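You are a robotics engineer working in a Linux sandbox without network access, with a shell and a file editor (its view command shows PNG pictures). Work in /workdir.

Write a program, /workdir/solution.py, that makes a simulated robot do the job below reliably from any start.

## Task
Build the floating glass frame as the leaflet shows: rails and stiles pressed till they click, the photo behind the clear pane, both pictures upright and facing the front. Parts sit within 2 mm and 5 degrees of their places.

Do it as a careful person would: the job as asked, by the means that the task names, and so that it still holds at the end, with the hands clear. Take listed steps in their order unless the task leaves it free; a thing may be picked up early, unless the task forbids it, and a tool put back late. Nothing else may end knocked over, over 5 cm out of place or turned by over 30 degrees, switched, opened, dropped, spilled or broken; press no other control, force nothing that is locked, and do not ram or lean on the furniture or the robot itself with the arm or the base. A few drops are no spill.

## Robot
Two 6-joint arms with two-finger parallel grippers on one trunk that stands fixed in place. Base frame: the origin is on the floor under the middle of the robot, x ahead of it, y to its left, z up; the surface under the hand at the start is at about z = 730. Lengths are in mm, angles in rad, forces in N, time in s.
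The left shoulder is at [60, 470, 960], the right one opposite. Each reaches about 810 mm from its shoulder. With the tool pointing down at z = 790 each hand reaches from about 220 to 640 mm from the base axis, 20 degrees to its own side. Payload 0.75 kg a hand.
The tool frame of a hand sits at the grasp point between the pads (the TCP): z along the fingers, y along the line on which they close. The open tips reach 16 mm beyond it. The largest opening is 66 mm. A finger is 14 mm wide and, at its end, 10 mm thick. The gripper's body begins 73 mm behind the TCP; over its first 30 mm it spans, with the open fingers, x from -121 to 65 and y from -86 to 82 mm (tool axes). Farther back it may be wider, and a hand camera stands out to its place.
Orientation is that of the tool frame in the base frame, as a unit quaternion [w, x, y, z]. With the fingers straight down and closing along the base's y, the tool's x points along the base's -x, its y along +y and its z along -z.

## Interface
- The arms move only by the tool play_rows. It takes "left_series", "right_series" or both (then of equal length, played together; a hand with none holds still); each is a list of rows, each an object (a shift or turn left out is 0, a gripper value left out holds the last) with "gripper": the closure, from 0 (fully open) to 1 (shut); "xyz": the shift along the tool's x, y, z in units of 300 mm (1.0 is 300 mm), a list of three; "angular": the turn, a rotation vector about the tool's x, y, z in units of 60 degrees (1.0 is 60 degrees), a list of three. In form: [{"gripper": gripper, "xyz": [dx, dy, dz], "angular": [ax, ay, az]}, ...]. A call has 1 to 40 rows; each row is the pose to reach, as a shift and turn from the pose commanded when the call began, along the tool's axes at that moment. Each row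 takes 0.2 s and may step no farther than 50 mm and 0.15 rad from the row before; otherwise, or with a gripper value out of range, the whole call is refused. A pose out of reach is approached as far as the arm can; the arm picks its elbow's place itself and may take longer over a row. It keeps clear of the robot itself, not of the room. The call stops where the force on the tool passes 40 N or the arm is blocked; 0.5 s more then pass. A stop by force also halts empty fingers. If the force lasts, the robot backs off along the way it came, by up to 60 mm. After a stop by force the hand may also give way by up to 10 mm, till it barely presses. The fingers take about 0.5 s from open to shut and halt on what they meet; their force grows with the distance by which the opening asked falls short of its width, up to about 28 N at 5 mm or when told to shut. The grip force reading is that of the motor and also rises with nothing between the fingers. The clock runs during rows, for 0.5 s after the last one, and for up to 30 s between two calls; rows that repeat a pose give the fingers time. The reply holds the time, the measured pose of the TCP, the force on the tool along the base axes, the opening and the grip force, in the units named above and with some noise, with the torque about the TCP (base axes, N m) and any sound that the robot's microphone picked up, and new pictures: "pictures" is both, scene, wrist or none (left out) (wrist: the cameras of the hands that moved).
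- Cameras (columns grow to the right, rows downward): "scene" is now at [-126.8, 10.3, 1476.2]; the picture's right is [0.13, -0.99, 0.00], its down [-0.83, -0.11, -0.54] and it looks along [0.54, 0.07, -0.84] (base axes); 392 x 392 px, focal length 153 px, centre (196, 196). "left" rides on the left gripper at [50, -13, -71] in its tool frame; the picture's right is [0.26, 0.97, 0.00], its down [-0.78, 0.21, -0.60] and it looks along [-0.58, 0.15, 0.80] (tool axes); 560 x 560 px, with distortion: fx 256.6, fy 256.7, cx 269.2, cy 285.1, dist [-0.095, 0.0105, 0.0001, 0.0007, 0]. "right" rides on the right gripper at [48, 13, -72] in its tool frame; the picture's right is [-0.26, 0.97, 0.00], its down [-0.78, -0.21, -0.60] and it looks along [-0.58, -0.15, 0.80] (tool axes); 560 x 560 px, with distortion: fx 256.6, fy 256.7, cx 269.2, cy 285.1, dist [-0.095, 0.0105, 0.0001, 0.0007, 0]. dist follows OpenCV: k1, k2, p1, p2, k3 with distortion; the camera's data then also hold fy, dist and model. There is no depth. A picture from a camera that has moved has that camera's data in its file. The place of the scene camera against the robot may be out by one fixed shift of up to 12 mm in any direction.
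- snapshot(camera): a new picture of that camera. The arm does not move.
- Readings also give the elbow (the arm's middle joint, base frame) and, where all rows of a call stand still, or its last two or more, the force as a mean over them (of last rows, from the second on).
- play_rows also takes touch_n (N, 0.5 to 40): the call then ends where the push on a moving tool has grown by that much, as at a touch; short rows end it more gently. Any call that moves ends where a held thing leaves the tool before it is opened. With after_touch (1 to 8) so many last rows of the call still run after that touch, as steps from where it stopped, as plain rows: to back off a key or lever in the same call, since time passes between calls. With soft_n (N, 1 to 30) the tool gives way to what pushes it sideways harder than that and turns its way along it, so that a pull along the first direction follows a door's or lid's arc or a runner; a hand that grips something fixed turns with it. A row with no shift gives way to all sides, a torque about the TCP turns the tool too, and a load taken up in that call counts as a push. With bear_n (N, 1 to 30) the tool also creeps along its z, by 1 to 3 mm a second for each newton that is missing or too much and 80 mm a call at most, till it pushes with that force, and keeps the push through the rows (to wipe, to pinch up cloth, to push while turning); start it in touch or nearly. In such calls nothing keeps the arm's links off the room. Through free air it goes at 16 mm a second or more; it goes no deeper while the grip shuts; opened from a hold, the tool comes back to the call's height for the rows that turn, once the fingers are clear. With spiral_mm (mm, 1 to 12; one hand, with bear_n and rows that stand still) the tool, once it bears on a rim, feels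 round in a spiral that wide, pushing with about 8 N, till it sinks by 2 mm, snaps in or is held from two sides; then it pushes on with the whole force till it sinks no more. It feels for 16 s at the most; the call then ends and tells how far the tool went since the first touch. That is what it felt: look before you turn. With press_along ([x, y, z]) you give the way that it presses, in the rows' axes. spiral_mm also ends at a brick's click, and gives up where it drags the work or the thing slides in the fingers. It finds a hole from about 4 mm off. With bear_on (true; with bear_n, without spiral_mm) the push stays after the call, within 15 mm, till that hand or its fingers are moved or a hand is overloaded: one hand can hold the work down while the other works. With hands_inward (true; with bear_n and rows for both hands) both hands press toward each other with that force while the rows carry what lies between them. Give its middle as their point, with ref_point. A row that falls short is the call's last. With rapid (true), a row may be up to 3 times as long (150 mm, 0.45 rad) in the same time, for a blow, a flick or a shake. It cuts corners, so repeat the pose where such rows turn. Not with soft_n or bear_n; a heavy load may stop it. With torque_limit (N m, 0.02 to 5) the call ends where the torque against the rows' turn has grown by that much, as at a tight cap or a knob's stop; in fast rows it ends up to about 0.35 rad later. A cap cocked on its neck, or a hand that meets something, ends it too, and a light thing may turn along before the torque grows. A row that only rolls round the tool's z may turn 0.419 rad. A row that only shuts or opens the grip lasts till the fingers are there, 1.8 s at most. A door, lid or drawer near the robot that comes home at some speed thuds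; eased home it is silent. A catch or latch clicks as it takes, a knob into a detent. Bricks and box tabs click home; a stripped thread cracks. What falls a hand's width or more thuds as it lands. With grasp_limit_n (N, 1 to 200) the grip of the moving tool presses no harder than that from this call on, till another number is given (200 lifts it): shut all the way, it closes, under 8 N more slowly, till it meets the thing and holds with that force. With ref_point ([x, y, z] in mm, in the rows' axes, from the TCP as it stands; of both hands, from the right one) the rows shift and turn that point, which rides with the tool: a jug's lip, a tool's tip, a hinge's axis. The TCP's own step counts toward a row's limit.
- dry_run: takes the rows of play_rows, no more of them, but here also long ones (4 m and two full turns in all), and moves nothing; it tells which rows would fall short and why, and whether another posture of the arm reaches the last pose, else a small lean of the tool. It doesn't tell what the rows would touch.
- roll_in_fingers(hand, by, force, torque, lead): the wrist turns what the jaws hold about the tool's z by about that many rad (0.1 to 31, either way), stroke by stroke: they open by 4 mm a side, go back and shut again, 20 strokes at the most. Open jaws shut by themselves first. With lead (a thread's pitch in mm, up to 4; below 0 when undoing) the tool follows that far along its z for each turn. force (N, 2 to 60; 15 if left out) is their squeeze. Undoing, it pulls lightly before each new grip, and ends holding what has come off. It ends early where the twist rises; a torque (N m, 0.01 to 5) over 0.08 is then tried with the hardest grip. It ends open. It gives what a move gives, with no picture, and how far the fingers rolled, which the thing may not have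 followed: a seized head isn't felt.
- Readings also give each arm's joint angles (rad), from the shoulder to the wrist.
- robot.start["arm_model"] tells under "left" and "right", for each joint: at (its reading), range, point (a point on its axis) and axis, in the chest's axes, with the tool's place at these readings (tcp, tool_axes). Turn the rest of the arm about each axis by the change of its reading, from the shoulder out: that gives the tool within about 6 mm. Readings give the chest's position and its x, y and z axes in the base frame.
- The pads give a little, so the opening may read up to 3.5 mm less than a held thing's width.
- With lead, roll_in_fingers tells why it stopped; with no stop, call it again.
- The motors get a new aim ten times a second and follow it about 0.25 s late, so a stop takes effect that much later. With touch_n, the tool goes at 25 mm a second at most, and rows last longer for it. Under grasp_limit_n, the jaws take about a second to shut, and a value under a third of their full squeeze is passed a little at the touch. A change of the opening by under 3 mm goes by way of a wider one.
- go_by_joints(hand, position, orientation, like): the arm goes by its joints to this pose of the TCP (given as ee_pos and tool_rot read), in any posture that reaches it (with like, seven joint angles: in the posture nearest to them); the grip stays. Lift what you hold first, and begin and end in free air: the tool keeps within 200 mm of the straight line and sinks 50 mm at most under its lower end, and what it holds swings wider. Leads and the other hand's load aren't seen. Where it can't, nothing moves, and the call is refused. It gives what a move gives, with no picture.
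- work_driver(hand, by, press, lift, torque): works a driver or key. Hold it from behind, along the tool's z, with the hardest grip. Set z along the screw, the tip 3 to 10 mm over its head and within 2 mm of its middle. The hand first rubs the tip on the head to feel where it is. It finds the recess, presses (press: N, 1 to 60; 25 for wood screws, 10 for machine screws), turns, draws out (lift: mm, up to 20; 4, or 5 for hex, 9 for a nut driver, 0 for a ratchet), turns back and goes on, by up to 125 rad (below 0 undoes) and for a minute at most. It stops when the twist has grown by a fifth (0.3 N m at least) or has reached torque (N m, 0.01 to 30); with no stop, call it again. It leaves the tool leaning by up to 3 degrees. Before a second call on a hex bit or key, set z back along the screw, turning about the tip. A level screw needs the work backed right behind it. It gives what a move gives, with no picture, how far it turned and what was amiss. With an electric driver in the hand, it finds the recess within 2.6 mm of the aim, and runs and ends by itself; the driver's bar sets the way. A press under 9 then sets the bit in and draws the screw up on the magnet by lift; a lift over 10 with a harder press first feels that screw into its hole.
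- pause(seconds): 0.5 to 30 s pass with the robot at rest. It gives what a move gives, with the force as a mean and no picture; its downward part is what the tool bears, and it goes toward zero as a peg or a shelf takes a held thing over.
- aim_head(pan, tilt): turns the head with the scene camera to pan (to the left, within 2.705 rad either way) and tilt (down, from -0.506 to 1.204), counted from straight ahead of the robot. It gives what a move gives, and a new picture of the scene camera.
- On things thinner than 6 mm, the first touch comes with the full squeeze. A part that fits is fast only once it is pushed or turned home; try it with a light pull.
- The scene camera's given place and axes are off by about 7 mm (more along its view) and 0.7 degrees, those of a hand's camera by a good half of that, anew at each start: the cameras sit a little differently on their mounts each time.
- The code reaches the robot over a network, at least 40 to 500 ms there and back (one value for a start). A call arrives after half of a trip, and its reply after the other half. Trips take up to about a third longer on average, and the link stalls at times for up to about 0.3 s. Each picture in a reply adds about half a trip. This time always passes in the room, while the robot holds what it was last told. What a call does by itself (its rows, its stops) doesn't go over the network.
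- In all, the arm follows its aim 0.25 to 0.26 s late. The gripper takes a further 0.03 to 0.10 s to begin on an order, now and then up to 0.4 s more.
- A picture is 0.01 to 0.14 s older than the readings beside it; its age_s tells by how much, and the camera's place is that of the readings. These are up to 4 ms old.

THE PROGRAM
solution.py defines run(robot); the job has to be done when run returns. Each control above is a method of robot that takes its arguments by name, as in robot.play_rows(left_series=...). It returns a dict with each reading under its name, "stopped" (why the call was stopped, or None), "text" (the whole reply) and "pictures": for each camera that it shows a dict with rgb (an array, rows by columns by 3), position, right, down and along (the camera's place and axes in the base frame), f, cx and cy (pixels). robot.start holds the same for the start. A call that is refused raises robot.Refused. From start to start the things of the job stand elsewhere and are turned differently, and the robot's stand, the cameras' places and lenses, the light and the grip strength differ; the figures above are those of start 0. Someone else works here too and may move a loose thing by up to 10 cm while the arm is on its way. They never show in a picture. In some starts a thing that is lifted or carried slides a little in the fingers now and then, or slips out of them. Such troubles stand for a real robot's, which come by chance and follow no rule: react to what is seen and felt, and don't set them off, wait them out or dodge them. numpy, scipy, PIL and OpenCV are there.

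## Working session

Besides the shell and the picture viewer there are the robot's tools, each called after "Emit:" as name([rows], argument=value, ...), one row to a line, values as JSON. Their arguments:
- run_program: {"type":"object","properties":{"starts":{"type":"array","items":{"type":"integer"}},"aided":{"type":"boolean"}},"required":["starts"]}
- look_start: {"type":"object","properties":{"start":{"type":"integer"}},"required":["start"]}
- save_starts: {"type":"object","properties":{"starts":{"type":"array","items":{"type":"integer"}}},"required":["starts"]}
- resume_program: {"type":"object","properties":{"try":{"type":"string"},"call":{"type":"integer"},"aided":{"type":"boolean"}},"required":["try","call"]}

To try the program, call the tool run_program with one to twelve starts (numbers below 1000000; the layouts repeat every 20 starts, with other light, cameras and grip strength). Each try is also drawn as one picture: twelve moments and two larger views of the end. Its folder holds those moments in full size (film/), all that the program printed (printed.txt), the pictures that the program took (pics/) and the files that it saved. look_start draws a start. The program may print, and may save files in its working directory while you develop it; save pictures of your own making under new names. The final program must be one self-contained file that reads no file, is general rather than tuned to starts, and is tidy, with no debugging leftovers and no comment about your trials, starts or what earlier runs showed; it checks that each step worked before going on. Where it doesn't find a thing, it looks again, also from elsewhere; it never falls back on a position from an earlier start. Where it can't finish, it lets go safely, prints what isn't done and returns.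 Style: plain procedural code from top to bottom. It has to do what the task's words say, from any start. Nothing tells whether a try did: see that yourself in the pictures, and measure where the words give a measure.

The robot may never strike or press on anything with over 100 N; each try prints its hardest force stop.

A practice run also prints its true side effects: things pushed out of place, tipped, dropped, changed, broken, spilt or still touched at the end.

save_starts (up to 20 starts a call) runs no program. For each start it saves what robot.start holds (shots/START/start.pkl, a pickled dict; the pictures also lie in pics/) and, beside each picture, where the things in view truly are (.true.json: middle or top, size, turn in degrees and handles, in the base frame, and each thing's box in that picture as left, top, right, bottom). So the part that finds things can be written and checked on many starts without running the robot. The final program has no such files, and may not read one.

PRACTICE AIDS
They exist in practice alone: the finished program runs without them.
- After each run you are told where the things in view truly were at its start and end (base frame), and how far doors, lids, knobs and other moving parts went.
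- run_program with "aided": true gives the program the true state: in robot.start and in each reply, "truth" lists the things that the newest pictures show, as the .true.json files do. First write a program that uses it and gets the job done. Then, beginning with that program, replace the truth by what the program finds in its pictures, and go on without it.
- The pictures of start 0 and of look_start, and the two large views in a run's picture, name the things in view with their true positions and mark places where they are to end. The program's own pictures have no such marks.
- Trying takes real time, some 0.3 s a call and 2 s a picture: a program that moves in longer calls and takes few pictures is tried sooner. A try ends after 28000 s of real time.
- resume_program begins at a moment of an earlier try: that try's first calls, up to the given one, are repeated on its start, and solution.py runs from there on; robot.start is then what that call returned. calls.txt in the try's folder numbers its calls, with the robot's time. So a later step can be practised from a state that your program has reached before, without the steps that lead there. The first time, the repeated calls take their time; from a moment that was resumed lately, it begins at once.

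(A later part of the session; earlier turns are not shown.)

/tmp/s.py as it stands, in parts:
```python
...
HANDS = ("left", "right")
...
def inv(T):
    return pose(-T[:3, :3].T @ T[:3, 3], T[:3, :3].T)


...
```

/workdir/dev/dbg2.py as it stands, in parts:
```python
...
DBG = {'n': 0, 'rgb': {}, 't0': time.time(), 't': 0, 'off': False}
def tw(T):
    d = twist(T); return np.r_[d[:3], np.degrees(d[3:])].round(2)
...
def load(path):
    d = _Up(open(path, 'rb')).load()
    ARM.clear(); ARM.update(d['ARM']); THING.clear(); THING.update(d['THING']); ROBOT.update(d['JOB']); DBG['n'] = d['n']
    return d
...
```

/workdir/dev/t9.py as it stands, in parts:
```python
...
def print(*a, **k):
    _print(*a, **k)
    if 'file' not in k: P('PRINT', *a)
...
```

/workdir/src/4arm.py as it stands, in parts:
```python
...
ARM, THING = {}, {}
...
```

```bash
cd /workdir && cat src/6act.py src/7main.py
```

```text
# ---------------------------------------------------------------- choosing grips

PAD = shift(4, 0, 10)    # where the fingers touch, in the tool's frame
SPARE = 18               # how much wider than a part the fingers open around it
# How far above its place a part first meets its seat, and where the fingers must let go of it.
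ENTRY = {"bottom rail": POCKET_DEPTH, "top rail": DOWEL_LENGTH, "backdrop": SLOT_DEPTH,
         **dict.fromkeys(STILES, TENON_LENGTH), **dict.fromkeys(PANES, STILE_LENGTH + GROOVE_DEPTH)}
RELEASE = {"clear pane": 14}
# To enter with one corner first: how far that corner is set in from the walls (mm), and the lean toward it (degrees).
CORNER_FIRST = {"bottom rail": ((1.2, 2), (3, 1.5)), "top rail": ((0, 0), (0, 0)), "backdrop": ((1, 2), (2, 1)),
                "photo pane": ((0, 1), (0, 1.2)), "clear pane": ((2.5, 1), (0, .6)),
                **dict.fromkeys(STILES, ((1.2, 1), (3, 4)))}


def grips(name):
    """The ways to hold a part: what speaks against each, the tool's pose in the part's frame, and the width held."""
    if name in STILES:
        ways = [(abs(z - 28) / 25 + abs(tilt - 60) / 30, shift(z=z) @ aim(azimuth, tilt), 28 if azimuth % 180 else 18)
                for z in (24, 34, 50, 70, 100) for tilt in (55, 65, 75, 90) for azimuth in (0, 90, 180, 270)]
    elif name in RAILS:
        ways = [(abs(y) / 12 + tilt / 40, shift(0, y, 10 if name == "top rail" else 17) @ aim(azimuth, tilt), 28)
                for y in (0, -10, 10, -25, 25, -45, 45) for tilt in (0, 15, 30, 40, 48) for azimuth in (90, -90)]
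    else:
        thick, half, top = SHAPES[name]["bulk"][0][7] * [2, 1, 1]
        ways = [(abs(y) / 25 + tilt / 60 + (depth < 10) / 2, shift(0, y, top - depth) @ aim(azimuth, tilt), thick)
                for y in np.linspace(-.75, .75, 7) * half for tilt in (0, 20, 35, 48, 60, 72) for azimuth in (90, -90)
                for depth in {"clear pane": [5], "photo pane": [5, 12], "backdrop": [12]}[name]]
        if name == "backdrop":
            ways += [(3.5, shift(0, -side * (half - 10), z) @ aim(90 * side, tilt), thick)
                     for z in (110, 150, 190) for tilt in (60, 75, 90) for side in (1, -1)]
    return [(cost, G @ turn(Z, roll) @ inv(PAD), width) for cost, G, width in ways for roll in (0, 180)]


def goals(name):
    """The poses in which a part is in its place."""
    place = where(THING["plinth"]) @ PLACES[name]
    return [place] if name in ("photo pane", "backdrop") else [place, place @ turn(Z, 180)]


def scene_with(name, T, without=()):
    """The obstacles for a hand at a part that stands at T."""
    return body(surroundings([name, *without]) + bulk(name, T))


@functools.lru_cache(maxsize=None)
def hand_bodies(opening):
    solids = hand_solids(opening)
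    return body(solids[:6]), body(solids[6:])


def awkwardness(hand, T, grip, world, lift):
    """What speaks against a grip on a part that stands at T and is moved up or down by lift; inf if it cannot be."""
    _, G, width = grip
    postures = []
    for at in (T @ G, T @ G @ shift(z=-35), shift(z=lift) @ T @ G):
        postures.append(posture(hand, at))
        if postures[-1] is None:
            return np.inf
    fingers, palm = hand_bodies(width + SPARE)
    room = min(min(4 * clearance(hand, q, fingers, world), clearance(hand, q, palm, world)) for q in postures[:2])
    reach = min(np.min(postures - LOWEST), np.min(HIGHEST - postures))
    return np.inf if room < 5 else max(20 - room, 0) / 8 + max(.35 - reach, 0) * 7


def fitting(hand, name, grip, world):
    """The awkwardness of fitting a part with a grip, and the goal that suits the grip best."""
    release = RELEASE.get(name, 0)
    return min(((awkwardness(hand, shift(z=release) @ goal, grip, world, ENTRY[name] + 25 - release), goal)
                for goal in goals(name)), key=lambda option: option[0])


def seat_scene(name):
    return scene_with(name, shift(z=RELEASE.get(name, 0)) @ goals(name)[0], PANES if name in PANES else ())


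def plan(name):
    """The hand and the grip to take a part with, and where to lay it down for another grip if that is needed."""
    T, ways = where(THING[name]), [(hand, grip) for hand in HANDS for grip in grips(name)]
    here, there = scene_with(name, T), seat_scene(name)
    taking = np.array([awkwardness(hand, T, grip, here, 35) for hand, grip in ways])
    placing = np.array([grip[0] + fitting(hand, name, grip, there)[0] for hand, grip in ways])
    best = int(np.argmin(taking + placing))
    options = [(taking[best] + placing[best], *ways[best], None)]
    if options[0][0] > placing.min() + 4 and name in RAILS + STILES:
        first = [k for k in np.argsort(taking + [.5 * grip[0] for _, grip in ways])[:12] if taking[k] < np.inf]
        second = [k for k in np.argsort(placing)[:12] if placing[k] < np.inf]
        for stop in itertools.islice(free_spots(name), 120):
            world = scene_with(name, stop)
            leaving, k = min(((taking[k] + .5 * ways[k][1][0] + awkwardness(ways[k][0], stop, ways[k][1], world, 35), k)
                              for k in first), default=(np.inf, 0))
            if leaving < np.inf:
                retaking = min((placing[j] + awkwardness(ways[j][0], stop, ways[j][1], world, 35) for j in second),
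                               default=np.inf)
                options.append((2 + .3 * leaving + retaking, *ways[k], stop))
    cost, hand, grip, stop = min(options, key=lambda option: option[0])
    if cost == np.inf:
        raise Trouble(f"no grip on the {name} leads to its place")
    return hand, grip, stop


def free_spots(name):
    """Random poses in which a part would lie free on the board, on the face that it lies on."""
    board, T = where(THING["board"]), where(THING[name])
    middle = bulk(name)[0].mean(0) * [1, 1, 0]
    others = body([s for other in THING if other not in (name, "board") for s in bulk(other)] + bulk("board")[1:])[0]
    for _ in range(3000):
        spot = apply(board, [RNG.uniform(-150, 50), RNG.uniform(-330, 330), 0]) * [1, 1, 0]
        stop = pose(spot) @ turn(Z, RNG.uniform(-180, 180)) @ pose(-middle) @ T
        points = body(bulk(name, stop))[1]
        if (np.abs(apply(inv(board), points)[:, :2]) < [172, 390]).all() and distance(points, others) > 20:
            yield stop


# ---------------------------------------------------------------- taking and leaving parts


def attach(name, parent, mm, degrees):
    """Let a part ride on another node from now on, or on none."""
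    thing = THING[name]
    T = where(thing)
    thing.update(T=T if parent is None else inv(where(parent)) @ T, parent=parent, cov=spread(mm, degrees, T))


def tool_for(name, T):
    """The tool's pose that puts a held part at T."""
    return T @ inv(THING[name]["T"])


def reachable(hand, T):
    q = posture(hand, T)
    if q is None:
        raise Trouble(f"the {hand} arm does not reach")
    return q


def pick(hand, name, grip):
    """Take a part and lift it clear."""
    _, G, width = grip
    set_grip(hand, width + SPARE)
    postures = [reachable(hand, where(THING[name]) @ G @ shift(z=-back)) for back in (35, 0)]
    make_way(hand, postures)
    travel(hand, postures[0])
    loosen(name, 2, 1)
    if not look([hand], [name]):
        raise Missing(f"the {name} is not where it was")
    settle(hand, where(THING[name]) @ G @ shift(z=-25), within=(2, 1.5, 4), tries=2)
    glide(hand, where(THING[name]) @ G, 7)
    if look([hand], [name]):
        settle(hand, where(THING[name]) @ G, within=(1.5, 1, 1.5))
        set_grip(hand, 0)
    if abs(ARM[hand]["opening"] + 1.5 - width) > 3.5:
        draw_back(hand, width + SPARE)
        raise Missing(f"the fingers missed the {name}")
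    ARM[hand]["width"] = ARM[hand]["opening"]
    attach(name, ARM[hand]["tool"], 1.5, 2)
    glide(hand, shift(z=35) @ tool(hand), 7)
    look_at_held([hand], name)


def look_at_held(hands, name):
    """Find a held part in new pictures, even if it has slid between the fingers."""
    hand, views = holder(name), snapshots(hands)
    if ARM[hand]["opening"] < ARM[hand]["width"] / 2:
        raise Missing(f"the {name} has slipped out of the fingers")
    for mm, degrees in ((0, 0), (3, 4), (6, 10)):
        THING[name]["cov"] = THING[name]["cov"] + spread((mm, 0, mm), (0, degrees, 0), THING[name]["T"])
        if shows(interpret(views, [name])[name]):
            return
    raise Trouble(f"the {name} does not show in the fingers")


def draw_back(hand, opening):
    set_grip(hand, opening)
    glide(hand, tool(hand) @ shift(z=-35), 8)


def let_go(hand, name, parent):
    """Open the fingers and draw them back from a part."""
    attach(name, parent, 1, 1)
    draw_back(hand, ARM[hand]["opening"] + SPARE)


def put_down(hand, name, stop):
    postures = [reachable(hand, tool_for(name, shift(z=height) @ stop)) for height in (30, 0)]
    make_way(hand, postures)
    travel(hand, postures[0])
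    look_at_held([hand], name)
    glide(hand, tool_for(name, shift(z=6) @ stop), 8)
    settle(hand, tool_for(name, shift(z=3) @ stop), within=(4, 4, 2))
    glide(hand, tool_for(name, shift(z=-1) @ stop), 2, touching=True)
    let_go(hand, name, None)
    THING[name].update(T=stop, cov=spread((4, 4, .4), (.3, .3, 2), stop))
    look([hand], [name])


def fetch(name):
    """Get a part into a hand, in a grip that suits its place. Returns the hand."""
    for _ in range(4):
        hand, grip, stop = plan(name)
        pick(hand, name, grip)
        if stop is None:
            return hand
        put_down(hand, name, stop)
    raise Trouble(f"the {name} does not get into a suitable grip")


# ---------------------------------------------------------------- fitting parts


def watch(hand, name, keep_off=()):
    """Take an empty hand to where its camera tells best how a part stands to the plinth."""
    part = node(where(THING[name]), spread(2, 1.5), form=SHAPES[name])
    seats = [thing for other, thing in THING.items() if other != name and chain(thing)[0] is THING["plinth"]]
    hiding = [THING[other] for other in STANDS if other != name] + robot_nodes()[2 - HANDS.index(hand):][:1]
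    corners = SHAPES[name]["bulk"][0]
    levers = np.concatenate([np.tile(np.eye(3), (8, 1, 1)), np.cross(corners[:, None], np.eye(3))], axis=2)

    def worth(view, own_hand):
        things, free = [part] + seats + hiding + [own_hand], [part, own_hand["parent"]]
        edges = visible_edges(view, things)
        edges = {key: value[edges["plain"] & (edges["owner"] <= len(seats))] for key, value in edges.items()}
        J = edge_jacobian(view, edges, things, free)
        cov = np.linalg.inv(np.linalg.inv(joint_covariance(free)) + J.T @ (J * edge_trust(edges["line"])[:, None]))
        return -np.log(np.einsum("cij,jk,cik->", levers, cov[:6, :6], levers)) / 2

    go_and_face(hand, part["T"][:3, 3], (50, 230), worth, keep_off)


def offset_of(name, goal):
    """How far a part is from its goal on the plinth, in mm along the plinth's axes."""
    return (inv(where(THING["plinth"])) @ where(THING[name]))[:3, 3] - goal[:3, 3]


def look_at_work(name, shaken=False):
    """Look at a held part with both cameras; after contact it, and the plinth, may have shifted."""
    if shaken:
        loosen(name, 1, 1.5)
        loosen("plinth", 1.2, .4)
    look_at_held(HANDS, name)


def carry_over(hand, name):
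    """Carry a held part over its seat and set the other hand to watch. Returns its goal on the plinth."""
    cost, goal = fitting(hand, name, (0, inv(THING[name]["T"]), ARM[hand]["opening"]), seat_scene(name))
    if cost == np.inf:
        goal = max(goals(name), key=lambda T: posture(hand, tool_for(name, shift(z=ENTRY[name]) @ T)) is not None)
    postures = [reachable(hand, tool_for(name, shift(z=height) @ goal))
                for height in (ENTRY[name] + 24, RELEASE.get(name, 0))]
    make_way(hand, postures)
    travel(hand, postures[0])
    watch(OTHER[hand], name, arm_solids(hand, postures[1]))
    look_at_work(name, True)
    return inv(where(THING["plinth"])) @ goal


def foot_of(name):
    """The middle of the end with which a part enters its seat, in its own frame."""
    return np.array([0, 0, -TENON_LENGTH if name in STILES else 0])


def tool_over(name, goal, height, offset=(0, 0), lean=(0, 0)):
    """The tool's pose that holds a part over its goal, set off sideways and leaning about its foot toward x and y."""
    foot = pose(apply(goal, foot_of(name)))
    part = shift(*offset, height) @ foot @ turn(Y, lean[0]) @ turn(X, -lean[1]) @ inv(foot) @ goal
    return tool_for(name, where(THING["plinth"]) @ part)


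def press(hand, name, steps, jiggle=0.0):
    """Push a held part through its foot, in steps of (tool pose, force along the plinth's axes)."""
    axes = where(THING["plinth"])[:3, :3]
    reply = bear(hand, [(T, axes @ force) for T, force in steps], apply(THING[name]["T"], foot_of(name)), jiggle)
    if reply["stopped"]:
        raise Trouble(f"the {hand} arm was stopped: {reply['stopped']}")


def enter(hand, name, goal, corner):
    """Get a part's foot into its seat: one corner first, well inside, then slid to the walls till the rest drops in."""
    inset, lean = (corner * np.array(values) for values in CORNER_FIRST[name])
    entry, clear = ENTRY[name], 9 if name == "clear pane" else 5
    foot = foot_of(name)
    for height in (clear + 5, clear, clear, clear):
        T = tool_over(name, goal, entry + height, -inset, lean)
        miss = apply(where(THING[name]), foot) - apply(T @ THING[name]["T"], foot)
        if (np.abs(miss) < [.6, .6, 2.5]).all():
            break
        glide(hand, T, 5)
        look_at_work(name)
    T = tool_over(name, goal, entry, -inset, lean)
    press(hand, name, [(shift(z=z) @ T, -force * Z) for z, force in ((clear - 2, 0), (1.5, 0), (0, 0), (0, 2), (0, 3))])
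    for push in (1.5, 3):
        sideways = push * np.sign(inset)
        press(hand, name, [(tool_over(name, goal, entry - 3, lean=lean), [*sideways, -4])] * 10, 1)
        look_at_work(name, True)
        if entry - offset_of(name, goal)[2] > 3:
            return True
    return False


def push_home(hand, name, goal, corner):
    """Straighten a part that has entered its seat, and push it down to its place; rails and stiles till they click."""
    clicks, end = ROBOT["clicks"], RELEASE.get(name, 0)
    sideways = corner * (name != "top rail") * .7
    for _ in range(12):
        height = offset_of(name, goal)[2]
        aim_at = max(height - (8 if height > ENTRY[name] - 12 else 24), end)
        steps = [(tool_over(name, goal, z), [*sideways * (height > ENTRY[name] - 12), -3])
                 for z in np.linspace(height, aim_at, 6)]
        press(hand, name, steps + steps[-1:] * 3, .8 * (height - aim_at < 9))
        look_at_work(name, True)
        if offset_of(name, goal)[2] < end + 1.5 or offset_of(name, goal)[2] > height - 1 or ROBOT["clicks"] > clicks:
            break
    return snap_in(hand, name, goal) if name in RAILS + STILES else offset_of(name, goal)[2] < end + 2.5


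def snap_in(hand, name, goal):
    """Press a part ever harder till it is fast, which a light pull tells."""
    for force in (9, 13, 17, 22):
        press(hand, name, [(tool_over(name, goal, 0), -force * Z)] * 6, .6)
        look_at_work(name, True)
        if offset_of(name, goal)[2] < 1.2:
            press(hand, name, [(tool(hand), pull * Z) for pull in (-force / 2, 0, 2, 3.5, 3.5, 3.5, 3.5)], .6)
            look_at_work(name, True)
            if offset_of(name, goal)[2] < 1:
                return True
    return False


def fit_in(hand, name):
    """Put a held part into its place and let go of it."""
    goal = carry_over(hand, name)
    for attempt in range(6):
        corner = np.array([1 if name == "clear pane" else -1, 1 if hand == "left" else -1]) * [1, (-1) ** attempt]
        if enter(hand, name, goal, corner) and push_home(hand, name, goal, corner):
            ease_off(hand)
            let_go(hand, name, THING["plinth"])
            if name in RELEASE:
                THING[name]["T"] = goal
            look(HANDS, [name])
            return
        ease_off(hand)
        glide(hand, shift(z=ENTRY[name] + 10 - offset_of(name, goal)[2]) @ tool(hand), 5)
        look_at_work(name, True)
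    raise Trouble(f"the {name} does not go into its seat")


# ---------------------------------------------------------------- the job


def find_again(name):
    """Look for a part that is not where it was thought to be."""
    if name not in RAILS + STILES:
        raise Trouble(f"the {name} is lost")
    x, y, _ = bulk(name)[0].mean(0)
    del THING[name]
    search_board([shift(x, y, BOARD_TOP + 14)])


def install(name):
    """Fetch a part and fit it, starting afresh after whatever goes wrong."""
    for _ in range(6):
        try:
            return fit_in(holder(name) or fetch(name), name)
        except Trouble as trouble:
            print(f"{trouble}; trying again")
            for hand in HANDS:
                ease_off(hand)
            if isinstance(trouble, Missing):
                find_again(name)
    raise Trouble(f"the {name} could not be fitted")
```

```bash
cd /workdir && cat dev/dbg2.py dev/t9.py dev/show.py dev/off.py lg lr dev/ed.py; ls; ls dev; ls runs 2>/dev/null
```

```text
# ======== DEBUG HARNESS (not part of the solution)
import sys, pickle, time, io, os, traceback
np.set_printoptions(precision=2, suppress=True, linewidth=220)
DBG = {'n': 0, 'rgb': {}, 't0': time.time(), 't': 0, 'off': False}
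def tw(T):
    d = twist(T); return np.r_[d[:3], np.degrees(d[3:])].round(2)
def sd(n):
    d = np.sqrt(np.diag(n['cov'])); return np.r_[d[:3], np.degrees(d[3:])].round(2)
LOGF = None
def P(*a):
    global LOGF
    if LOGF is None: LOGF = sys.stdout if DBG['off'] else open('log.txt', 'w')
    print('[%d %.0fs]' % (DBG['n'], DBG['t']), *a, file=LOGF, flush=True)
_make_view = make_view
def make_view(picture, camera_node):
    v = _make_view(picture, camera_node); v['call'] = DBG['n']
    DBG['rgb'][id(v['image'])] = (v['image'], cv2.imencode('.png', picture['rgb'])[1])
    for k in list(DBG['rgb'])[:-8]:
        if not any(a.get('view', {}).get('image') is DBG['rgb'][k][0] for a in ARM.values()): del DBG['rgb'][k]
    return v
class _Pk(pickle.Pickler):
    def persistent_id(self, o):
        if isinstance(o, dict) and 'tangents' in o:
            for k, s in SHAPES.items():
                if s is o: return ('s', k)
        if isinstance(o, np.ndarray) and id(o) in DBG['rgb']: return ('i', DBG['rgb'][id(o)][1].tobytes())
class _Up(pickle.Unpickler):
    def persistent_load(self, p):
        if p[0] == 's': return SHAPES[p[1]]
        b = np.frombuffer(p[1], np.uint8); im = cv2.GaussianBlur(cv2.imdecode(b, 1).astype(np.float32), (0, 0), .5) + 12
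        DBG['rgb'][id(im)] = (im, b); return im
def dump(tag, **extra):
    if DBG['off']: return
    with open('%s_%03d.pkl' % (tag, DBG['n']), 'wb') as f:
        _Pk(f).dump({'ARM': ARM, 'THING': THING, 'n': DBG['n'], 'JOB': {k: v for k, v in ROBOT.items() if k != 'robot'}, **extra})
def load(path):
    d = _Up(open(path, 'rb')).load()
    ARM.clear(); ARM.update(d['ARM']); THING.clear(); THING.update(d['THING']); ROBOT.update(d['JOB']); DBG['n'] = d['n']
    return d
_call = call
def call(control, **a):
    r = _call(control, **a); DBG['n'] += 1; DBG['t'] = r.get('t', DBG['t']); DBG['key'] = keyof(r)
    if control == 'snapshot' and 'heard' in r['text']: P('SNAPSHOT', r['text'])
    if control != 'snapshot':
        hs = [h for h in HANDS if h + '_series' in a] or [a.get('hand', 'left')]; h = hs[0]
        extra = [l for l in r['text'].split('\n') if not l.startswith(('left_', 'right_', 'chest', 'head', 't:')) and 'joints allow' not in l]
        P('   ', h[0], len(a.get(h + '_series', [])), [k for k in a if 'series' not in k] or '', 'at', tool(h)[:3, 3], 'F', r[h + '_contact_force'], 'op', r[h + '_opening'], r['stopped'] or '', extra or '', {k: r[k] for k in r if 'sound' in k} or '')
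    return r
_play = play
def play(hand, postures, **k):
    r = _play(hand, postures, **k); G = frames(ARM[hand]['geometry'], postures[-1])[-1]
    P('        miss', tool(hand)[:3, 3] - G[:3, 3], np.degrees(twist(tool(hand) @ inv(G))[3:]), 'dq', np.degrees(ARM[hand]['q'] - postures[-1]), 'side', ARM[hand]['side'].astype(int))
    return r
_interpret = interpret
def interpret(views, wanted=(), **k):
    hands = [h for h in HANDS if any(v is ARM[h]['view'] for v in views)]
    dump('look', hands=hands, wanted=wanted, k=k)
    T0 = {h: tool(h) for h in HANDS}; W0 = {n: t['T'] for n, t in THING.items()}; t = time.process_time()
    c = _interpret(views, wanted, **k)
    P('LOOK', hands, wanted, '%.1fs' % (time.process_time() - t), ' '.join('%s %d/%d' % (n[:6], *v[:2]) for n, v in c.items() if v[1]))
    for h in hands: P('      innov', h[0], tw(inv(T0[h]) @ tool(h)), 'sd', sd(ARM[h]['tool']))
    for n, th in THING.items():
        m = apart(W0[n], th['T'])
        if n in wanted or m[0] > 1 or m[1] > 1: P('      ', n, 'moved', tw(inv(W0[n]) @ th['T']), 'at', tw(inv(where(THING['plinth'])) @ where(th)), 'sd', sd(th))
    dump('seen', hands=hands)
    return c
def checkpoint(label):
    if DBG['off']: return
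    dump('state'); open('states.txt','a').write('%d %s %s\n' % (DBG['n'], DBG.get('key'), label)); P('CHECKPOINT', label)
def keyof(r):
    return '%.1f' % r['t'] if 'left_ee_pos' in r else '/'.join('%.0f' % x for x in list(r['pictures'].values())[0]['position'])
def resume(robot):
    if robot.start.get('t', 1) < .5: return None
    best = None
    for l in open('/workdir/resume.txt').read().splitlines():
        r, n = l.split()[:2]; n = int(n)
        f = [f for f in ('/workdir/runs/%s/%s_%03d.pkl' % (r, k, n) for k in ('state', 'seen')) if os.path.exists(f)][0]
        load(f); s = robot.start
        if 'left_ee_pos' in s: d = sum(np.linalg.norm(frames(nominal(h), ARM[h]['read'])[-1][:3, 3] - s[h + '_ee_pos']) for h in HANDS)
        else: d = sum(np.linalg.norm((frames(nominal(h), ARM[h]['read'])[-1] @ ARM[h]['mount as read'])[:3, 3] - p['position']) for h, p in s['pictures'].items())
        if best is None or d < best[0]: best = d, f
    load(best[1]); ROBOT['robot'] = robot; P('RESUMED', best); print('RESUMED', best)
    return best[1]
def rel(name):
    T = inv(where(THING['plinth']) @ PLACES[name]) @ where(THING[name])
    return tw(T @ turn(Z, 180) if T[0, 0] < 0 else T)
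_plan = plan
def plan(name):
    t = time.process_time(); r = _plan(name)
    P('PLAN', name, r[0], 'cost %.1f' % r[1][0], 'pad', (r[1][1] @ PAD)[:3, 3], 'dir', r[1][1][:3, 2], 'camx', r[1][1][:3, 0], 'stop', None if r[2] is None else tw(inv(where(THING['plinth'])) @ r[2]), '%.1fs' % (time.process_time() - t))
    return r
_law = look_at_work
def look_at_work(name, *a, **k):
    _law(name, *a, **k); P('REL', name, rel(name), 'sd', sd(THING[name]), 'plinth', where(THING['plinth'])[:3, 3])
def guarded(f):
    def run(robot):
        try: f(robot)
        except Exception: P(traceback.format_exc()); print(traceback.format_exc()[-500:])
        P('END real %.0f s, cpu %.0f s' % (time.time() - DBG['t0'], time.process_time()))
    return run

_fit_in = fit_in
def fit_in(hand, name):
    checkpoint('held '+name); return _fit_in(hand, name)
_print = print
def print(*a, **k):
    _print(*a, **k)
    if 'file' not in k: P('PRINT', *a)
@guarded
def run(robot):
    at=resume(robot)
    if at is None:
        get_bearings(robot)
        checkpoint('found')
    for name in PLACES:
        if THING[name]['parent'] is THING['plinth']: continue
        install(name); print('DONE',name,rel(name),'clicks',ROBOT['clicks'],'t %.0f'%DBG['t']); checkpoint('in '+name)
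# show.py RUN n n n : overlays of the fitted state after the looks at these calls
exec(open('dev/off.py').read()); exec(open('dev/dbg2.py').read()); DBG['off']=True
import glob
run=glob.glob('runs/%s*'%sys.argv[1])[0]; ims=[]
ns=[a for a in sys.argv[2:] if a[0]!='-']
for f in ([f'{run}/seen_{int(a):03d}.pkl' for a in ns] or sorted(glob.glob(run+'/seen_*.pkl'))):
    d=load(f)
    for h in d['hands']: ims.append(overlay(ARM[h]['view'],list(THING.values())+robot_nodes(),1.5 if '-b' in sys.argv else 1,text='%d %s'%(d['n'],h)))
montage(ims,'pics/a.png',2 if '-b' in sys.argv else 3 if len(ims)<10 else 4)
# offline helpers: exec(open('dev/off.py').read())
import sys,pickle,time,json
sys.path.append('/workdir'); import build
exec(build.src)
np.set_printoptions(precision=2,suppress=True,linewidth=220)
def tw(T):
    d=twist(T); return np.r_[d[:3],np.degrees(d[3:])].round(2)
def sd(n):
    d=np.sqrt(np.diag(n['cov'])); return np.r_[d[:3],np.degrees(d[3:])].round(2)
def montage(ims,path,w=3):
    ims=list(ims); w=min(w,len(ims))
    ims=[cv2.resize(i,ims[0].shape[1::-1]) for i in ims]
    while len(ims)%w: ims.append(np.zeros_like(ims[0]))
    cv2.imwrite(path,np.vstack([np.hstack(ims[i:i+w]) for i in range(0,len(ims),w)]))
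def overlay(view, things, scale=1.5, gamma=0.75, text=''):
    im=np.clip(view['image']-12,0,255)[...,::-1]
    im=(255*(im/255)**gamma).astype(np.uint8)
    im=cv2.resize(im,None,fx=scale,fy=scale,interpolation=cv2.INTER_CUBIC)
    e=visible_edges(view,things)
    if len(e['owner']):
        pl,st=edge_candidates(view,e,3)
        ok=agreement(np.zeros(len(pl)),pl,st,.8).max(1)>.2
        for p,o,s in zip(e['pixels'],ok,e['signed']):
            q=((p+.5)*scale-.5)*16
            cv2.circle(im,(int(q[0]),int(q[1])),12,((0,255,0) if s else (255,255,0)) if o else ((0,0,255) if s else (255,0,255)),-1,cv2.LINE_AA,4)
    if view['image'].shape[0]>=560:
        R=where(view['node'])[:3,:3]; k=int(np.round(np.degrees(np.arctan2(R[2,0],-R[2,1]))/90))%4
        im=np.ascontiguousarray(np.rot90(im,k))
    cv2.putText(im,text,(5,18),0,0.55,(0,255,255),1)
    return im
#!/bin/bash
# lg RUN from to [pattern-to-drop]
awk -v a=$2 -v b=$3 '/^\[[0-9]+ /{n=substr($1,2)+0} n>=a&&n<=b' runs/$1/log.txt | sed 's/  */ /g; s/\[ /[/g; s/ \]/]/g' | grep -v -E "${4:-XXXX}" | cut -c1-${W:-230}
#!/bin/bash
# lr RUN from to : compact view
./lg $1 $2 $3 'miss \[|innov|moved|LOOK' | sed -E 's/ sd \[[^]]*\]//; s/ op [0-9.]+//; s/ [0-9]+s\]/]/; s/REL [a-z]+ [a-z]+/  R/; s/ at \[[^]]*\]//; s/plinth \[([-0-9.]+) ([-0-9.]+) [-0-9.]+\]/p \1 \2/' | awk '/^\[[0-9]+\] [lr] /{printf "%s", $0; next} {sub(/^\[[0-9]+\] +R/," R"); print}' | cut -c1-${W:-260}
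def sub(path, old, new, count=1):
    s=open(path).read(); assert s.count(old)>=1, (path, old); open(path,'w').write(s.replace(old,new,count))
def between(path, a, b, new):
    s=open(path).read(); i=s.index(a); j=s.index(b,i+1) if b else len(s); open(path,'w').write(s[:i]+new+s[j:])
build.py
dev
lg
lr
pics
resume.txt
runs
shots
solution.py
src
start0
tab.py
a1.py
a2.py
a3.py
a4.py
a5.py
a6.py
a7.py
b1.py
b2.py
c1.py
c10.py
c11.py
c2.py
c3.py
c4.py
c5.py
c6.py
c7.py
c8.py
c9.py
dbg.py
dbg2.py
dims.py
ed.py
fing.py
geo.py
kin.py
lib0.py
models.py
mounts.pkl
off.py
plot.py
shapes.py
sheet.py
show.py
t1.py
t10.py
t11.py
t2.py
t3.py
t4.py
t5.py
t6.py
t7.py
t8.py
t9.py
vis.py
002_start1
003_start0
004_start0
005_start0
006_start0
007_start0
007_start2
007_start4
007_start8
008_start0
008_start8
009_start3
009_start8
010_start3
010_start8
011_start0
011_start10
012_start10
012_start8
013_start10
013_start3
013_start8
014_start3
015_start10
016_start8
017_start1
017_start10
017_start14
017_start3
017_start8
018_start14
018_start3
018_start8
```

```bash
cd /workdir && sed -i "s#run=glob.glob('runs/%s\*'%sys.argv\[1\])\[0\]#run='runs/'+sys.argv[1]#" dev/show.py && W=220 ./lg 017_start1 0 60 'miss \[' | head -150
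```

```text
[2 15s] l 21 at [465.3 328.9 963.1] F [-5.2, 1.6, -1.6] op 66.0 
[3 15s] LOOK ['left'] () 0.8s plinth 240/309 board 53/81 photo 294/397 clear 104/224 backdr 269/293
[3 15s] innov l [-0.04 -0.44 -2.74 -0.59 -0.99 -1.03] sd [0.87 1.46 1.38 0.31 0.11 0.16]
[3 15s] board moved [2.29 -0.99 0.2 -0.02 -0.01 -0.37] at [-49.76 0.43 -19.8 -0.02 -0.01 0.21] sd [0.5 1.02 0.29 0.05 0.05 0.19]
[3 15s] photo pane moved [1.06 -0.42 0.03 0.03 -0.31 0.01] at [-29.89 240.09 -15.85 0.01 -1.52 0.23] sd [0.48 1.11 0.57 0.24 0.33 0.15]
[4 24s] r 9 at [451.9 -251.8 997.7] F [0.9, 0.9, 1.8] op 66.1 
[5 24s] LOOK ['right'] () 0.8s plinth 314/314 board 35/35 backdr 261/263
[5 24s] innov r [-0.23 -2.65 -2.82 0.17 2.02 1.36] sd [0.94 0.71 0.73 0.14 0.2 0.1]
[6 40s] r 6 at [454.1 -298.08 992.26] F [-4.7, -1.2, -1.4] op 66.1 
[7 40s] LOOK ['right'] () 0.5s plinth 302/308 board 30/30 backdr 175/177 top ra 103/103 first 138/139
[7 40s] innov r [0.42 -0.39 0.07 0.03 -0. -0.17] sd [0.61 0.44 0.41 0.08 0.13 0.06]
[7 40s] CHECKPOINT found
[7 40s] PLAN bottom rail left cost 4.5 pad [0. -45. 17.] dir [0. 0.5 -0.87] camx [-0. 0.87 0.5] stop [-156.19 316.34 -20.05 0.23 0. -15.41] 5.2s
[8 52s] l 1 at [466.45 328.06 965.98] F [1.1, -0.1, 0.5] op 46.0 
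[9 56s] l 14 at [407.82 196.11 793.86] F [0.2, -0.4, 0.1] op 46.0 
[10 56s] LOOK ['left'] ['bottom rail'] 0.8s plinth 11/11 photo 253/279 bottom 91/120
[10 56s] innov l [-2.33 0.61 -0.24 0.59 -0.31 -0.05] sd [0.79 1. 0.65 0.26 0.27 0.23]
[10 56s] bottom rail moved [1.35 0.51 -0.2 0.01 0.07 0.05] at [-90.75 259.06 -20.25 0.25 0.05 -23.27] sd [0.95 0.82 0.39 0.25 0.3 0.28]
[11 58s] l 3 at [408.1 198.85 783.27] F [0.6, 0.0, 1.1] op 46.0 
[12 60s] l 6 at [413.18 209.35 760.46] F [1.7, -2.8, -0.1] op 46.0 
[13 60s] LOOK ['left'] ['bottom rail'] 0.4s photo 155/202 bottom 88/107
[13 60s] innov l [-0.09 -0.1 0.04 -0.06 0.1 -0.02] sd [0.55 0.64 0.46 0.21 0.22 0.19]
[13 60s] bottom rail moved [0.1 0.03 -0.06 0.01 0.15 0.01] at [-90.64 259.05 -20.31 0.29 0.2 -23.27] sd [0.68 0.59 0.34 0.24 0.3 0.21]
[14 63s] l 3 at [413.56 211.65 760.18] F [3.0, -4.0, -2.1] op 46.0 
[15 64s] l 3 at [412.66 210.74 760.47] F [2.9, -3.3, -1.8] op 46.0 
[16 66s] l 3 at [412.56 210.73 761.27] F [1.8, -2.5, -2.1] op 46.0 
[17 67s] l 1 at [412.66 210.84 761.77] F [1.3, -0.3, -0.1] op 26.9 
[18 70s] l 8 at [412.16 210.03 796.87] F [3.3, -3.1, -1.3] op 26.9 
[19 70s] LOOK ['left'] ['bottom rail'] 0.5s photo 307/389 bottom 71/91
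[19 70s] innov l [0.06 0.12 0.02 -0.06 -0.04 -0.04] sd [0.65 0.72 0.56 0.2 0.19 0.21]
[19 70s] bottom rail moved [-1.62 1.18 0.91 -0.23 2.57 0.23] at [-93.55 258.59 15.12 0.21 2.54 -22.95] sd [0.58 0.27 0.46 0.93 1.38 0.2]
[20 73s] l 9 at [353.26 264.71 792.71] F [1.5, -2.2, -3.1] op 26.9 
[21 73s] LOOK ['left'] ['bottom rail'] 0.5s board 20/20 photo 116/122 clear 8/14 bottom 72/93
[21 73s] innov l [0.38 0.25 -0.41 0.01 0.13 0.03] sd [0.77 0.93 0.82 0.23 0.16 0.2]
[21 73s] bottom rail moved [-0.37 0.46 0.15 -0.2 0.92 -0.17] at [-158.05 316.26 12.34 0.49 0.95 -15.63] sd [0.5 0.22 0.38 0.69 1.16 0.17]
[22 76s] l 6 at [354.72 264.83 768.07] F [-0.6, 0.6, -0.5] op 26.9 
[23 78s] l 3 at [355.34 263.05 765.49] F [-0.5, 1.0, 0.7] op 26.9 
[24 80s] l 6 at [355.33 263.35 762.26] F [-4.1, 4.5, 5.5] op 26.9 
[25 82s] l 1 at [355.03 263.24 762.25] F [-0.1, -1.4, -0.6] op 44.6 
[26 84s] l 7 at [346.03 247.12 788.35] F [-0.2, 0.4, -1.4] op 44.6 
[27 84s] LOOK ['left'] ['bottom rail'] 0.6s board 12/12 photo 144/150 bottom 86/100
[27 84s] innov l [0.28 -0.05 -0.87 0.15 -0. 0.08] sd [0.68 0.82 0.59 0.18 0.14 0.2]
[27 84s] bottom rail moved [1.94 -0.7 -0.31 0.06 -0.58 -0.35] at [-154.51 315.15 -20.37 0.22 -0.58 -15.76] sd [0.97 0.79 0.36 0.29 0.24 0.28]
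[27 84s] PLAN bottom rail left cost 0.8 pad [0. 0. 17.] dir [0. 0.5 -0.87] camx [-0. -0.87 -0.5] stop None 1.4s
[28 88s] l 1 at [346.29 246.05 790.05] F [0.2, -0.1, -1.7] op 45.8 
[29 97s] l 38 at [366.84 294.2 800.39] F [0.1, -0.5, 1.7] op 45.8 
[30 97s] LOOK ['left'] ['bottom rail'] 0.8s board 6/6 photo 26/30 clear 4/12 bottom 61/96
[30 97s] innov l [0.43 -2.34 1.11 -1.27 -0.08 -0.32] sd [0.89 1.5 0.57 0.37 0.25 0.27]
[30 97s] bottom rail moved [0.01 0.82 0.05 -0.08 0.01 0.23] at [-154.27 315.94 -20.32 0.14 -0.56 -15.54] sd [1.39 0.97 0.34 0.23 0.23 0.38]
[31 100s] l 4 at [366.86 303.07 787.14] F [0.8, -1.7, 0.9] op 45.8 
[32 102s] l 6 at [369.72 314.68 766.81] F [-0.7, 1.0, 0.9] op 45.8 
[33 102s] LOOK ['left'] ['bottom rail'] 0.5s board 2/4 bottom 85/133
[33 102s] innov l [0.83 0.32 0.33 -0.11 -0.12 0.04] sd [0.63 1.12 0.48 0.31 0.2 0.24]
[33 102s] bottom rail moved [0.11 0.31 0.12 -0.08 -0.07 0.01] at [-154.08 316.21 -20.19 0.05 -0.61 -15.53] sd [1.11 0.72 0.3 0.2 0.22 0.3]
[34 104s] l 3 at [371.08 315.89 765.63] F [1.1, -1.4, 0.6] op 45.8 
[35 106s] l 1 at [370.5 315.86 765.34] F [0.8, -0.2, -0.2] op 27.3 
[36 109s] l 8 at [368.93 315.67 796.32] F [3.3, -3.0, -3.8] op 27.3 
[37 109s] LOOK ['left'] ['bottom rail'] 0.6s board 9/9 bottom 66/112
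[37 109s] innov l [-0.43 0.06 -0.05 0.01 -0.11 -0.04] sd [0.72 1.39 0.72 0.35 0.22 0.25]
[37 109s] bottom rail moved [-0.36 -0.43 -0.33 -0.09 -0.08 0.67] at [-157.36 316.2 10.99 0.07 -0.18 -15.02] sd [0.32 0.11 0.17 0.17 0.71 0.13]
[37 109s] CHECKPOINT held bottom rail
[38 119s] l 40 at [443.1 10.17 981.22] F [-5.5, 5.3, -2.4] op 27.0 
[39 122s] l 10 at [500.7 0.59 817.11] F [-6.2, 6.2, -0.4] op 27.0 
[40 134s] r 32 at [472.04 -146.82 892.41] F [1.7, -0.4, 1.2] op 66.1 
[42 134s] LOOK ['left', 'right'] ['bottom rail'] 1.1s plinth 345/353 board 46/61 photo 22/44 clear 12/12 backdr 140/215 bottom 139/212 top ra 2/7 first 25/29
[42 134s] innov l [-0.97 -3.21 0.01 0.35 -0.21 0.2] sd [0.62 0.54 0.4 0.13 0.07 0.18]
[42 134s] innov r [0.33 -3.64 1.4 0.6 -0.69 0.43] sd [0.72 0.49 0.56 0.09 0.17 0.13]
[42 134s] backdrop moved [0.67 0.48 0.83 -0.25 -0.49 0.19] at [66.36 -254.79 -15.53 0.04 -1.43 0.17] sd [0.76 0.91 0.55 0.34 0.25 0.3]
[42 134s] bottom rail moved [0.33 0.65 0.51 0.87 -0.71 -0.23] at [-27.9 -2.67 33.4 0.63 1.67 179.37] sd [0.22 0.09 0.12 0.12 0.53 0.08]
[42 134s] first stile moved [0.03 -1.07 -0.23 -0.03 -0.14 0.03] at [-40.01 -180.66 -6.04 1.8 -90.37 2.14] sd [0.27 0.62 0.69 0.28 0.22 0.27]
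[42 134s] REL bottom rail [-1.9 -2.67 40.4 -1.07 0.41 -0.62] sd [0.22 0.09 0.12 0.12 0.53 0.08] plinth [525.37 0.22 759.01]
[43 138s] l 7 at [498.14 1.12 789.63] F [6.6, -5.6, -2.2] op 27.0 
[45 138s] LOOK ['left', 'right'] ['bottom rail'] 0.7s plinth 278/291 board 32/38 photo 18/28 backdr 138/220 bottom 160/223 top ra 6/8 first 31/40 second 12/13
[45 138s] innov l [-0.33 -0.31 0.08 0. -0.13 0.09] sd [0.37 0.31 0.25 0.09 0.05 0.09]
[45 138s] innov r [0.51 0.03 0.25 -0.03 -0.08 0.14] sd [0.42 0.31 0.33 0.07 0.1 0.1]
[45 138s] bottom rail moved [0.18 -0.38 -0.38 -0.54 0.2 -0.39] at [-27.51 -0.42 3.85 -4.62 1.9 179.33] sd [0.17 0.08 0.1 0.1 0.42 0.07]
[45 138s] REL bottom rail [-1.51 -0.42 10.85 -1.22 -2.95 -0.6] sd [0.17 0.08 0.1 0.1 0.42 0.07] plinth [525.4 0.13 759.]
[46 141s] l 3 at [497.62 -0.1 789.8] F [-4.7, 2.3, -1.3] op 27.0 
[48 141s] LOOK ['left', 'right'] ['bottom rail'] 0.3s plinth 276/286 board 32/38 photo 16/24 backdr 143/227 bottom 149/213 top ra 6/7 first 32/39 second 12/13
[48 141s] innov l [-0.55 -0.1 0.39 -0.06 0.01 0.1] sd [0.26 0.2 0.18 0.07 0.04 0.07]
[48 141s] innov r [0.2 -0.31 0.12 -0.02 -0.04 0.08] sd [0.3 0.24 0.23 0.06 0.08 0.09]
[48 141s] bottom rail moved [0.15 -0.18 -0.37 -0.44 0.15 -0.42] at [-27.93 -2.51 4.18 -4.55 1.28 179.76] sd [0.15 0.08 0.09 0.09 0.37 0.08]
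[48 141s] REL bottom rail [-1.93 -2.51 11.18 -0.82 -2.9 -0.18] sd [0.15 0.08 0.09 0.09 0.37 0.08] plinth [525.43 0.18 758.98]
[49 144s] l 3 at [498.9 -1.88 790.65] F [4.8, -5.5, -2.8] op 27.0 
[51 144s] LOOK ['left', 'right'] ['bottom rail'] 0.5s plinth 262/270 board 32/38 photo 16/24 backdr 146/230 bottom 170/228 top ra 6/6 first 28/38 second 12/14
[51 144s] innov l [-0. -0.09 0.02 0. -0. 0.] sd [0.23 0.16 0.16 0.06 0.04 0.06]
[51 144s] innov r [0.09 -0.07 -0.1 0. -0.02 0.03] sd [0.25 0.2 0.19 0.05 0.06 0.08]
[51 144s] bottom rail moved [-0.05 -0.45 -0.48 -0.69 0.01 0.07] at [-26.24 -3.12 4.37 -5.17 1.2 179.91] sd [0.14 0.08 0.09 0.09 0.35 0.07]
[51 144s] REL bottom rail [-0.24 -3.12 11.37 -0.76 -3.29 -0.01] sd [0.14 0.08 0.09 0.09 0.35 0.07] plinth [525.47 0.21 758.96]
[52 147s] l 3 at [498.4 -0.36 793.55] F [0.5, -0.9, -4.1] op 27.0 
[54 147s] LOOK ['left', 'right'] ['bottom rail'] 0.4s plinth 285/293 board 33/42 photo 20/28 backdr 147/233 bottom 136/202 top ra 6/6 first 20/31 second 11/13
[54 147s] innov l [-0.23 0.21 0.32 -0.07 -0.03 0.02] sd [0.23 0.14 0.17 0.06 0.04 0.06]
[54 147s] innov r [0.07 -0.06 0.07 0.01 -0.01 0.05] sd [0.22 0.18 0.18 0.05 0.06 0.08]
[54 147s] bottom rail moved [-0.02 0.07 0.17 0.16 -0.02 -0.05] at [-27.63 -2.31 7.48 4.31 -2.31 -179.78] sd [0.16 0.08 0.11 0.12 0.35 0.08]
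[54 147s] REL bottom rail [-1.63 -2.31 14.48 -1.47 -2.75 0.15] sd [0.16 0.08 0.11 0.12 0.35 0.08] plinth [525.43 0.28 758.95]
[55 150s] l 5 at [499.25 -0.85 788.49] F [-4.9, 3.8, 3.0] op 27.0 
[56 153s] l 10 at [498.56 1.38 783.65] F [4.7, -3.5, 6.0] op 26.7 
[58 153s] LOOK ['left', 'right'] ['bottom rail'] 0.8s plinth 253/261 board 31/35 photo 12/16 backdr 149/245 bottom 163/222 top ra 3/4 first 30/40 second 9/9
[58 153s] innov l [0.18 -0.27 -0.17 0.1 0.02 0.04] sd [0.23 0.2 0.19 0.06 0.04 0.07]
[58 153s] innov r [-0.13 0.15 -0. -0.01 -0.01 -0.03] sd [0.24 0.2 0.19 0.05 0.06 0.09]
[58 153s] bottom rail moved [-0.61 -0.96 2.12 -0.51 1.06 0.03] at [-26.84 0.84 -0.06 5.65 -2. -179.23] sd [0.17 0.08 0.1 0.1 0.44 0.06]
[58 153s] REL bottom rail [-0.84 0.84 6.94 -1.28 -3.61 0.67] sd [0.17 0.08 0.1 0.1 0.44 0.06] plinth [525.57 0.24 758.95]
[59 158s] l 10 at [497.35 1.68 784.65] F [-7.8, 8.1, 9.9] op 26.7 
```

```bash
cd /workdir && python dev/show.py 017_start1 42 51 -b && python - <<'E'
exec(open('dev/off.py').read()); exec(open('dev/dbg2.py').read()); DBG['off']=True
import glob
for r in sorted(glob.glob('runs/017*')):
    f=sorted(glob.glob(r+'/seen_*.pkl'))[0]; load(f)
    for h in HANDS: print(r,h,tw(ARM[h]['camera']['T']), tw(inv(ARM[h]['mount as read'])@ARM[h]['camera']['T']))
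E
```

```text
runs/017_start1 left [ 46.38  -9.16 -65.82 -31.03 -23.67  72.54] [ 2.95 -0.34  6.48  0.32  0.1   0.03]
runs/017_start1 right [ 48.2   11.9  -67.1  -25.79 -33.32 100.71] [-0.07 -3.86  4.47 -0.04  0.2  -0.06]
runs/017_start10 left [ 47.76 -10.17 -70.76 -30.93 -24.23  72.12] [ 2.3  -0.2   1.24 -0.09 -0.18 -0.45]
runs/017_start10 right [ 46.21  14.38 -67.47 -25.74 -33.12 100.99] [ 1.78 -1.25  5.57  0.1   0.24  0.19]
runs/017_start14 left [ 53.64 -13.32 -77.9  -31.   -23.82  72.75] [ 0.66 -0.04 -7.52  0.21 -0.12  0.29]
runs/017_start14 right [ 57.2   15.33 -76.58 -25.54 -33.25 100.58] [ 0.94 -5.51 -8.76  0.12  0.05 -0.27]
runs/017_start3 left [ 46.56  -9.19 -68.66 -31.03 -23.8   72.63] [ 2.68  1.09  4.4   0.19 -0.06  0.25]
runs/017_start3 right [ 51.74  13.48 -77.02 -25.42 -32.94 100.7 ] [ 0.38 -0.57 -5.78  0.4   0.06 -0.1 ]
runs/017_start8 left [ 51.16 -11.21 -75.69 -30.99 -23.93  72.32] [ 3.46  1.06 -4.9   0.23  0.09 -0.28]
runs/017_start8 right [ 48.87  14.82 -71.78 -25.87 -33.05 101.1 ] [ 0.92 -2.37 -0.55  0.25  0.34  0.27]
```

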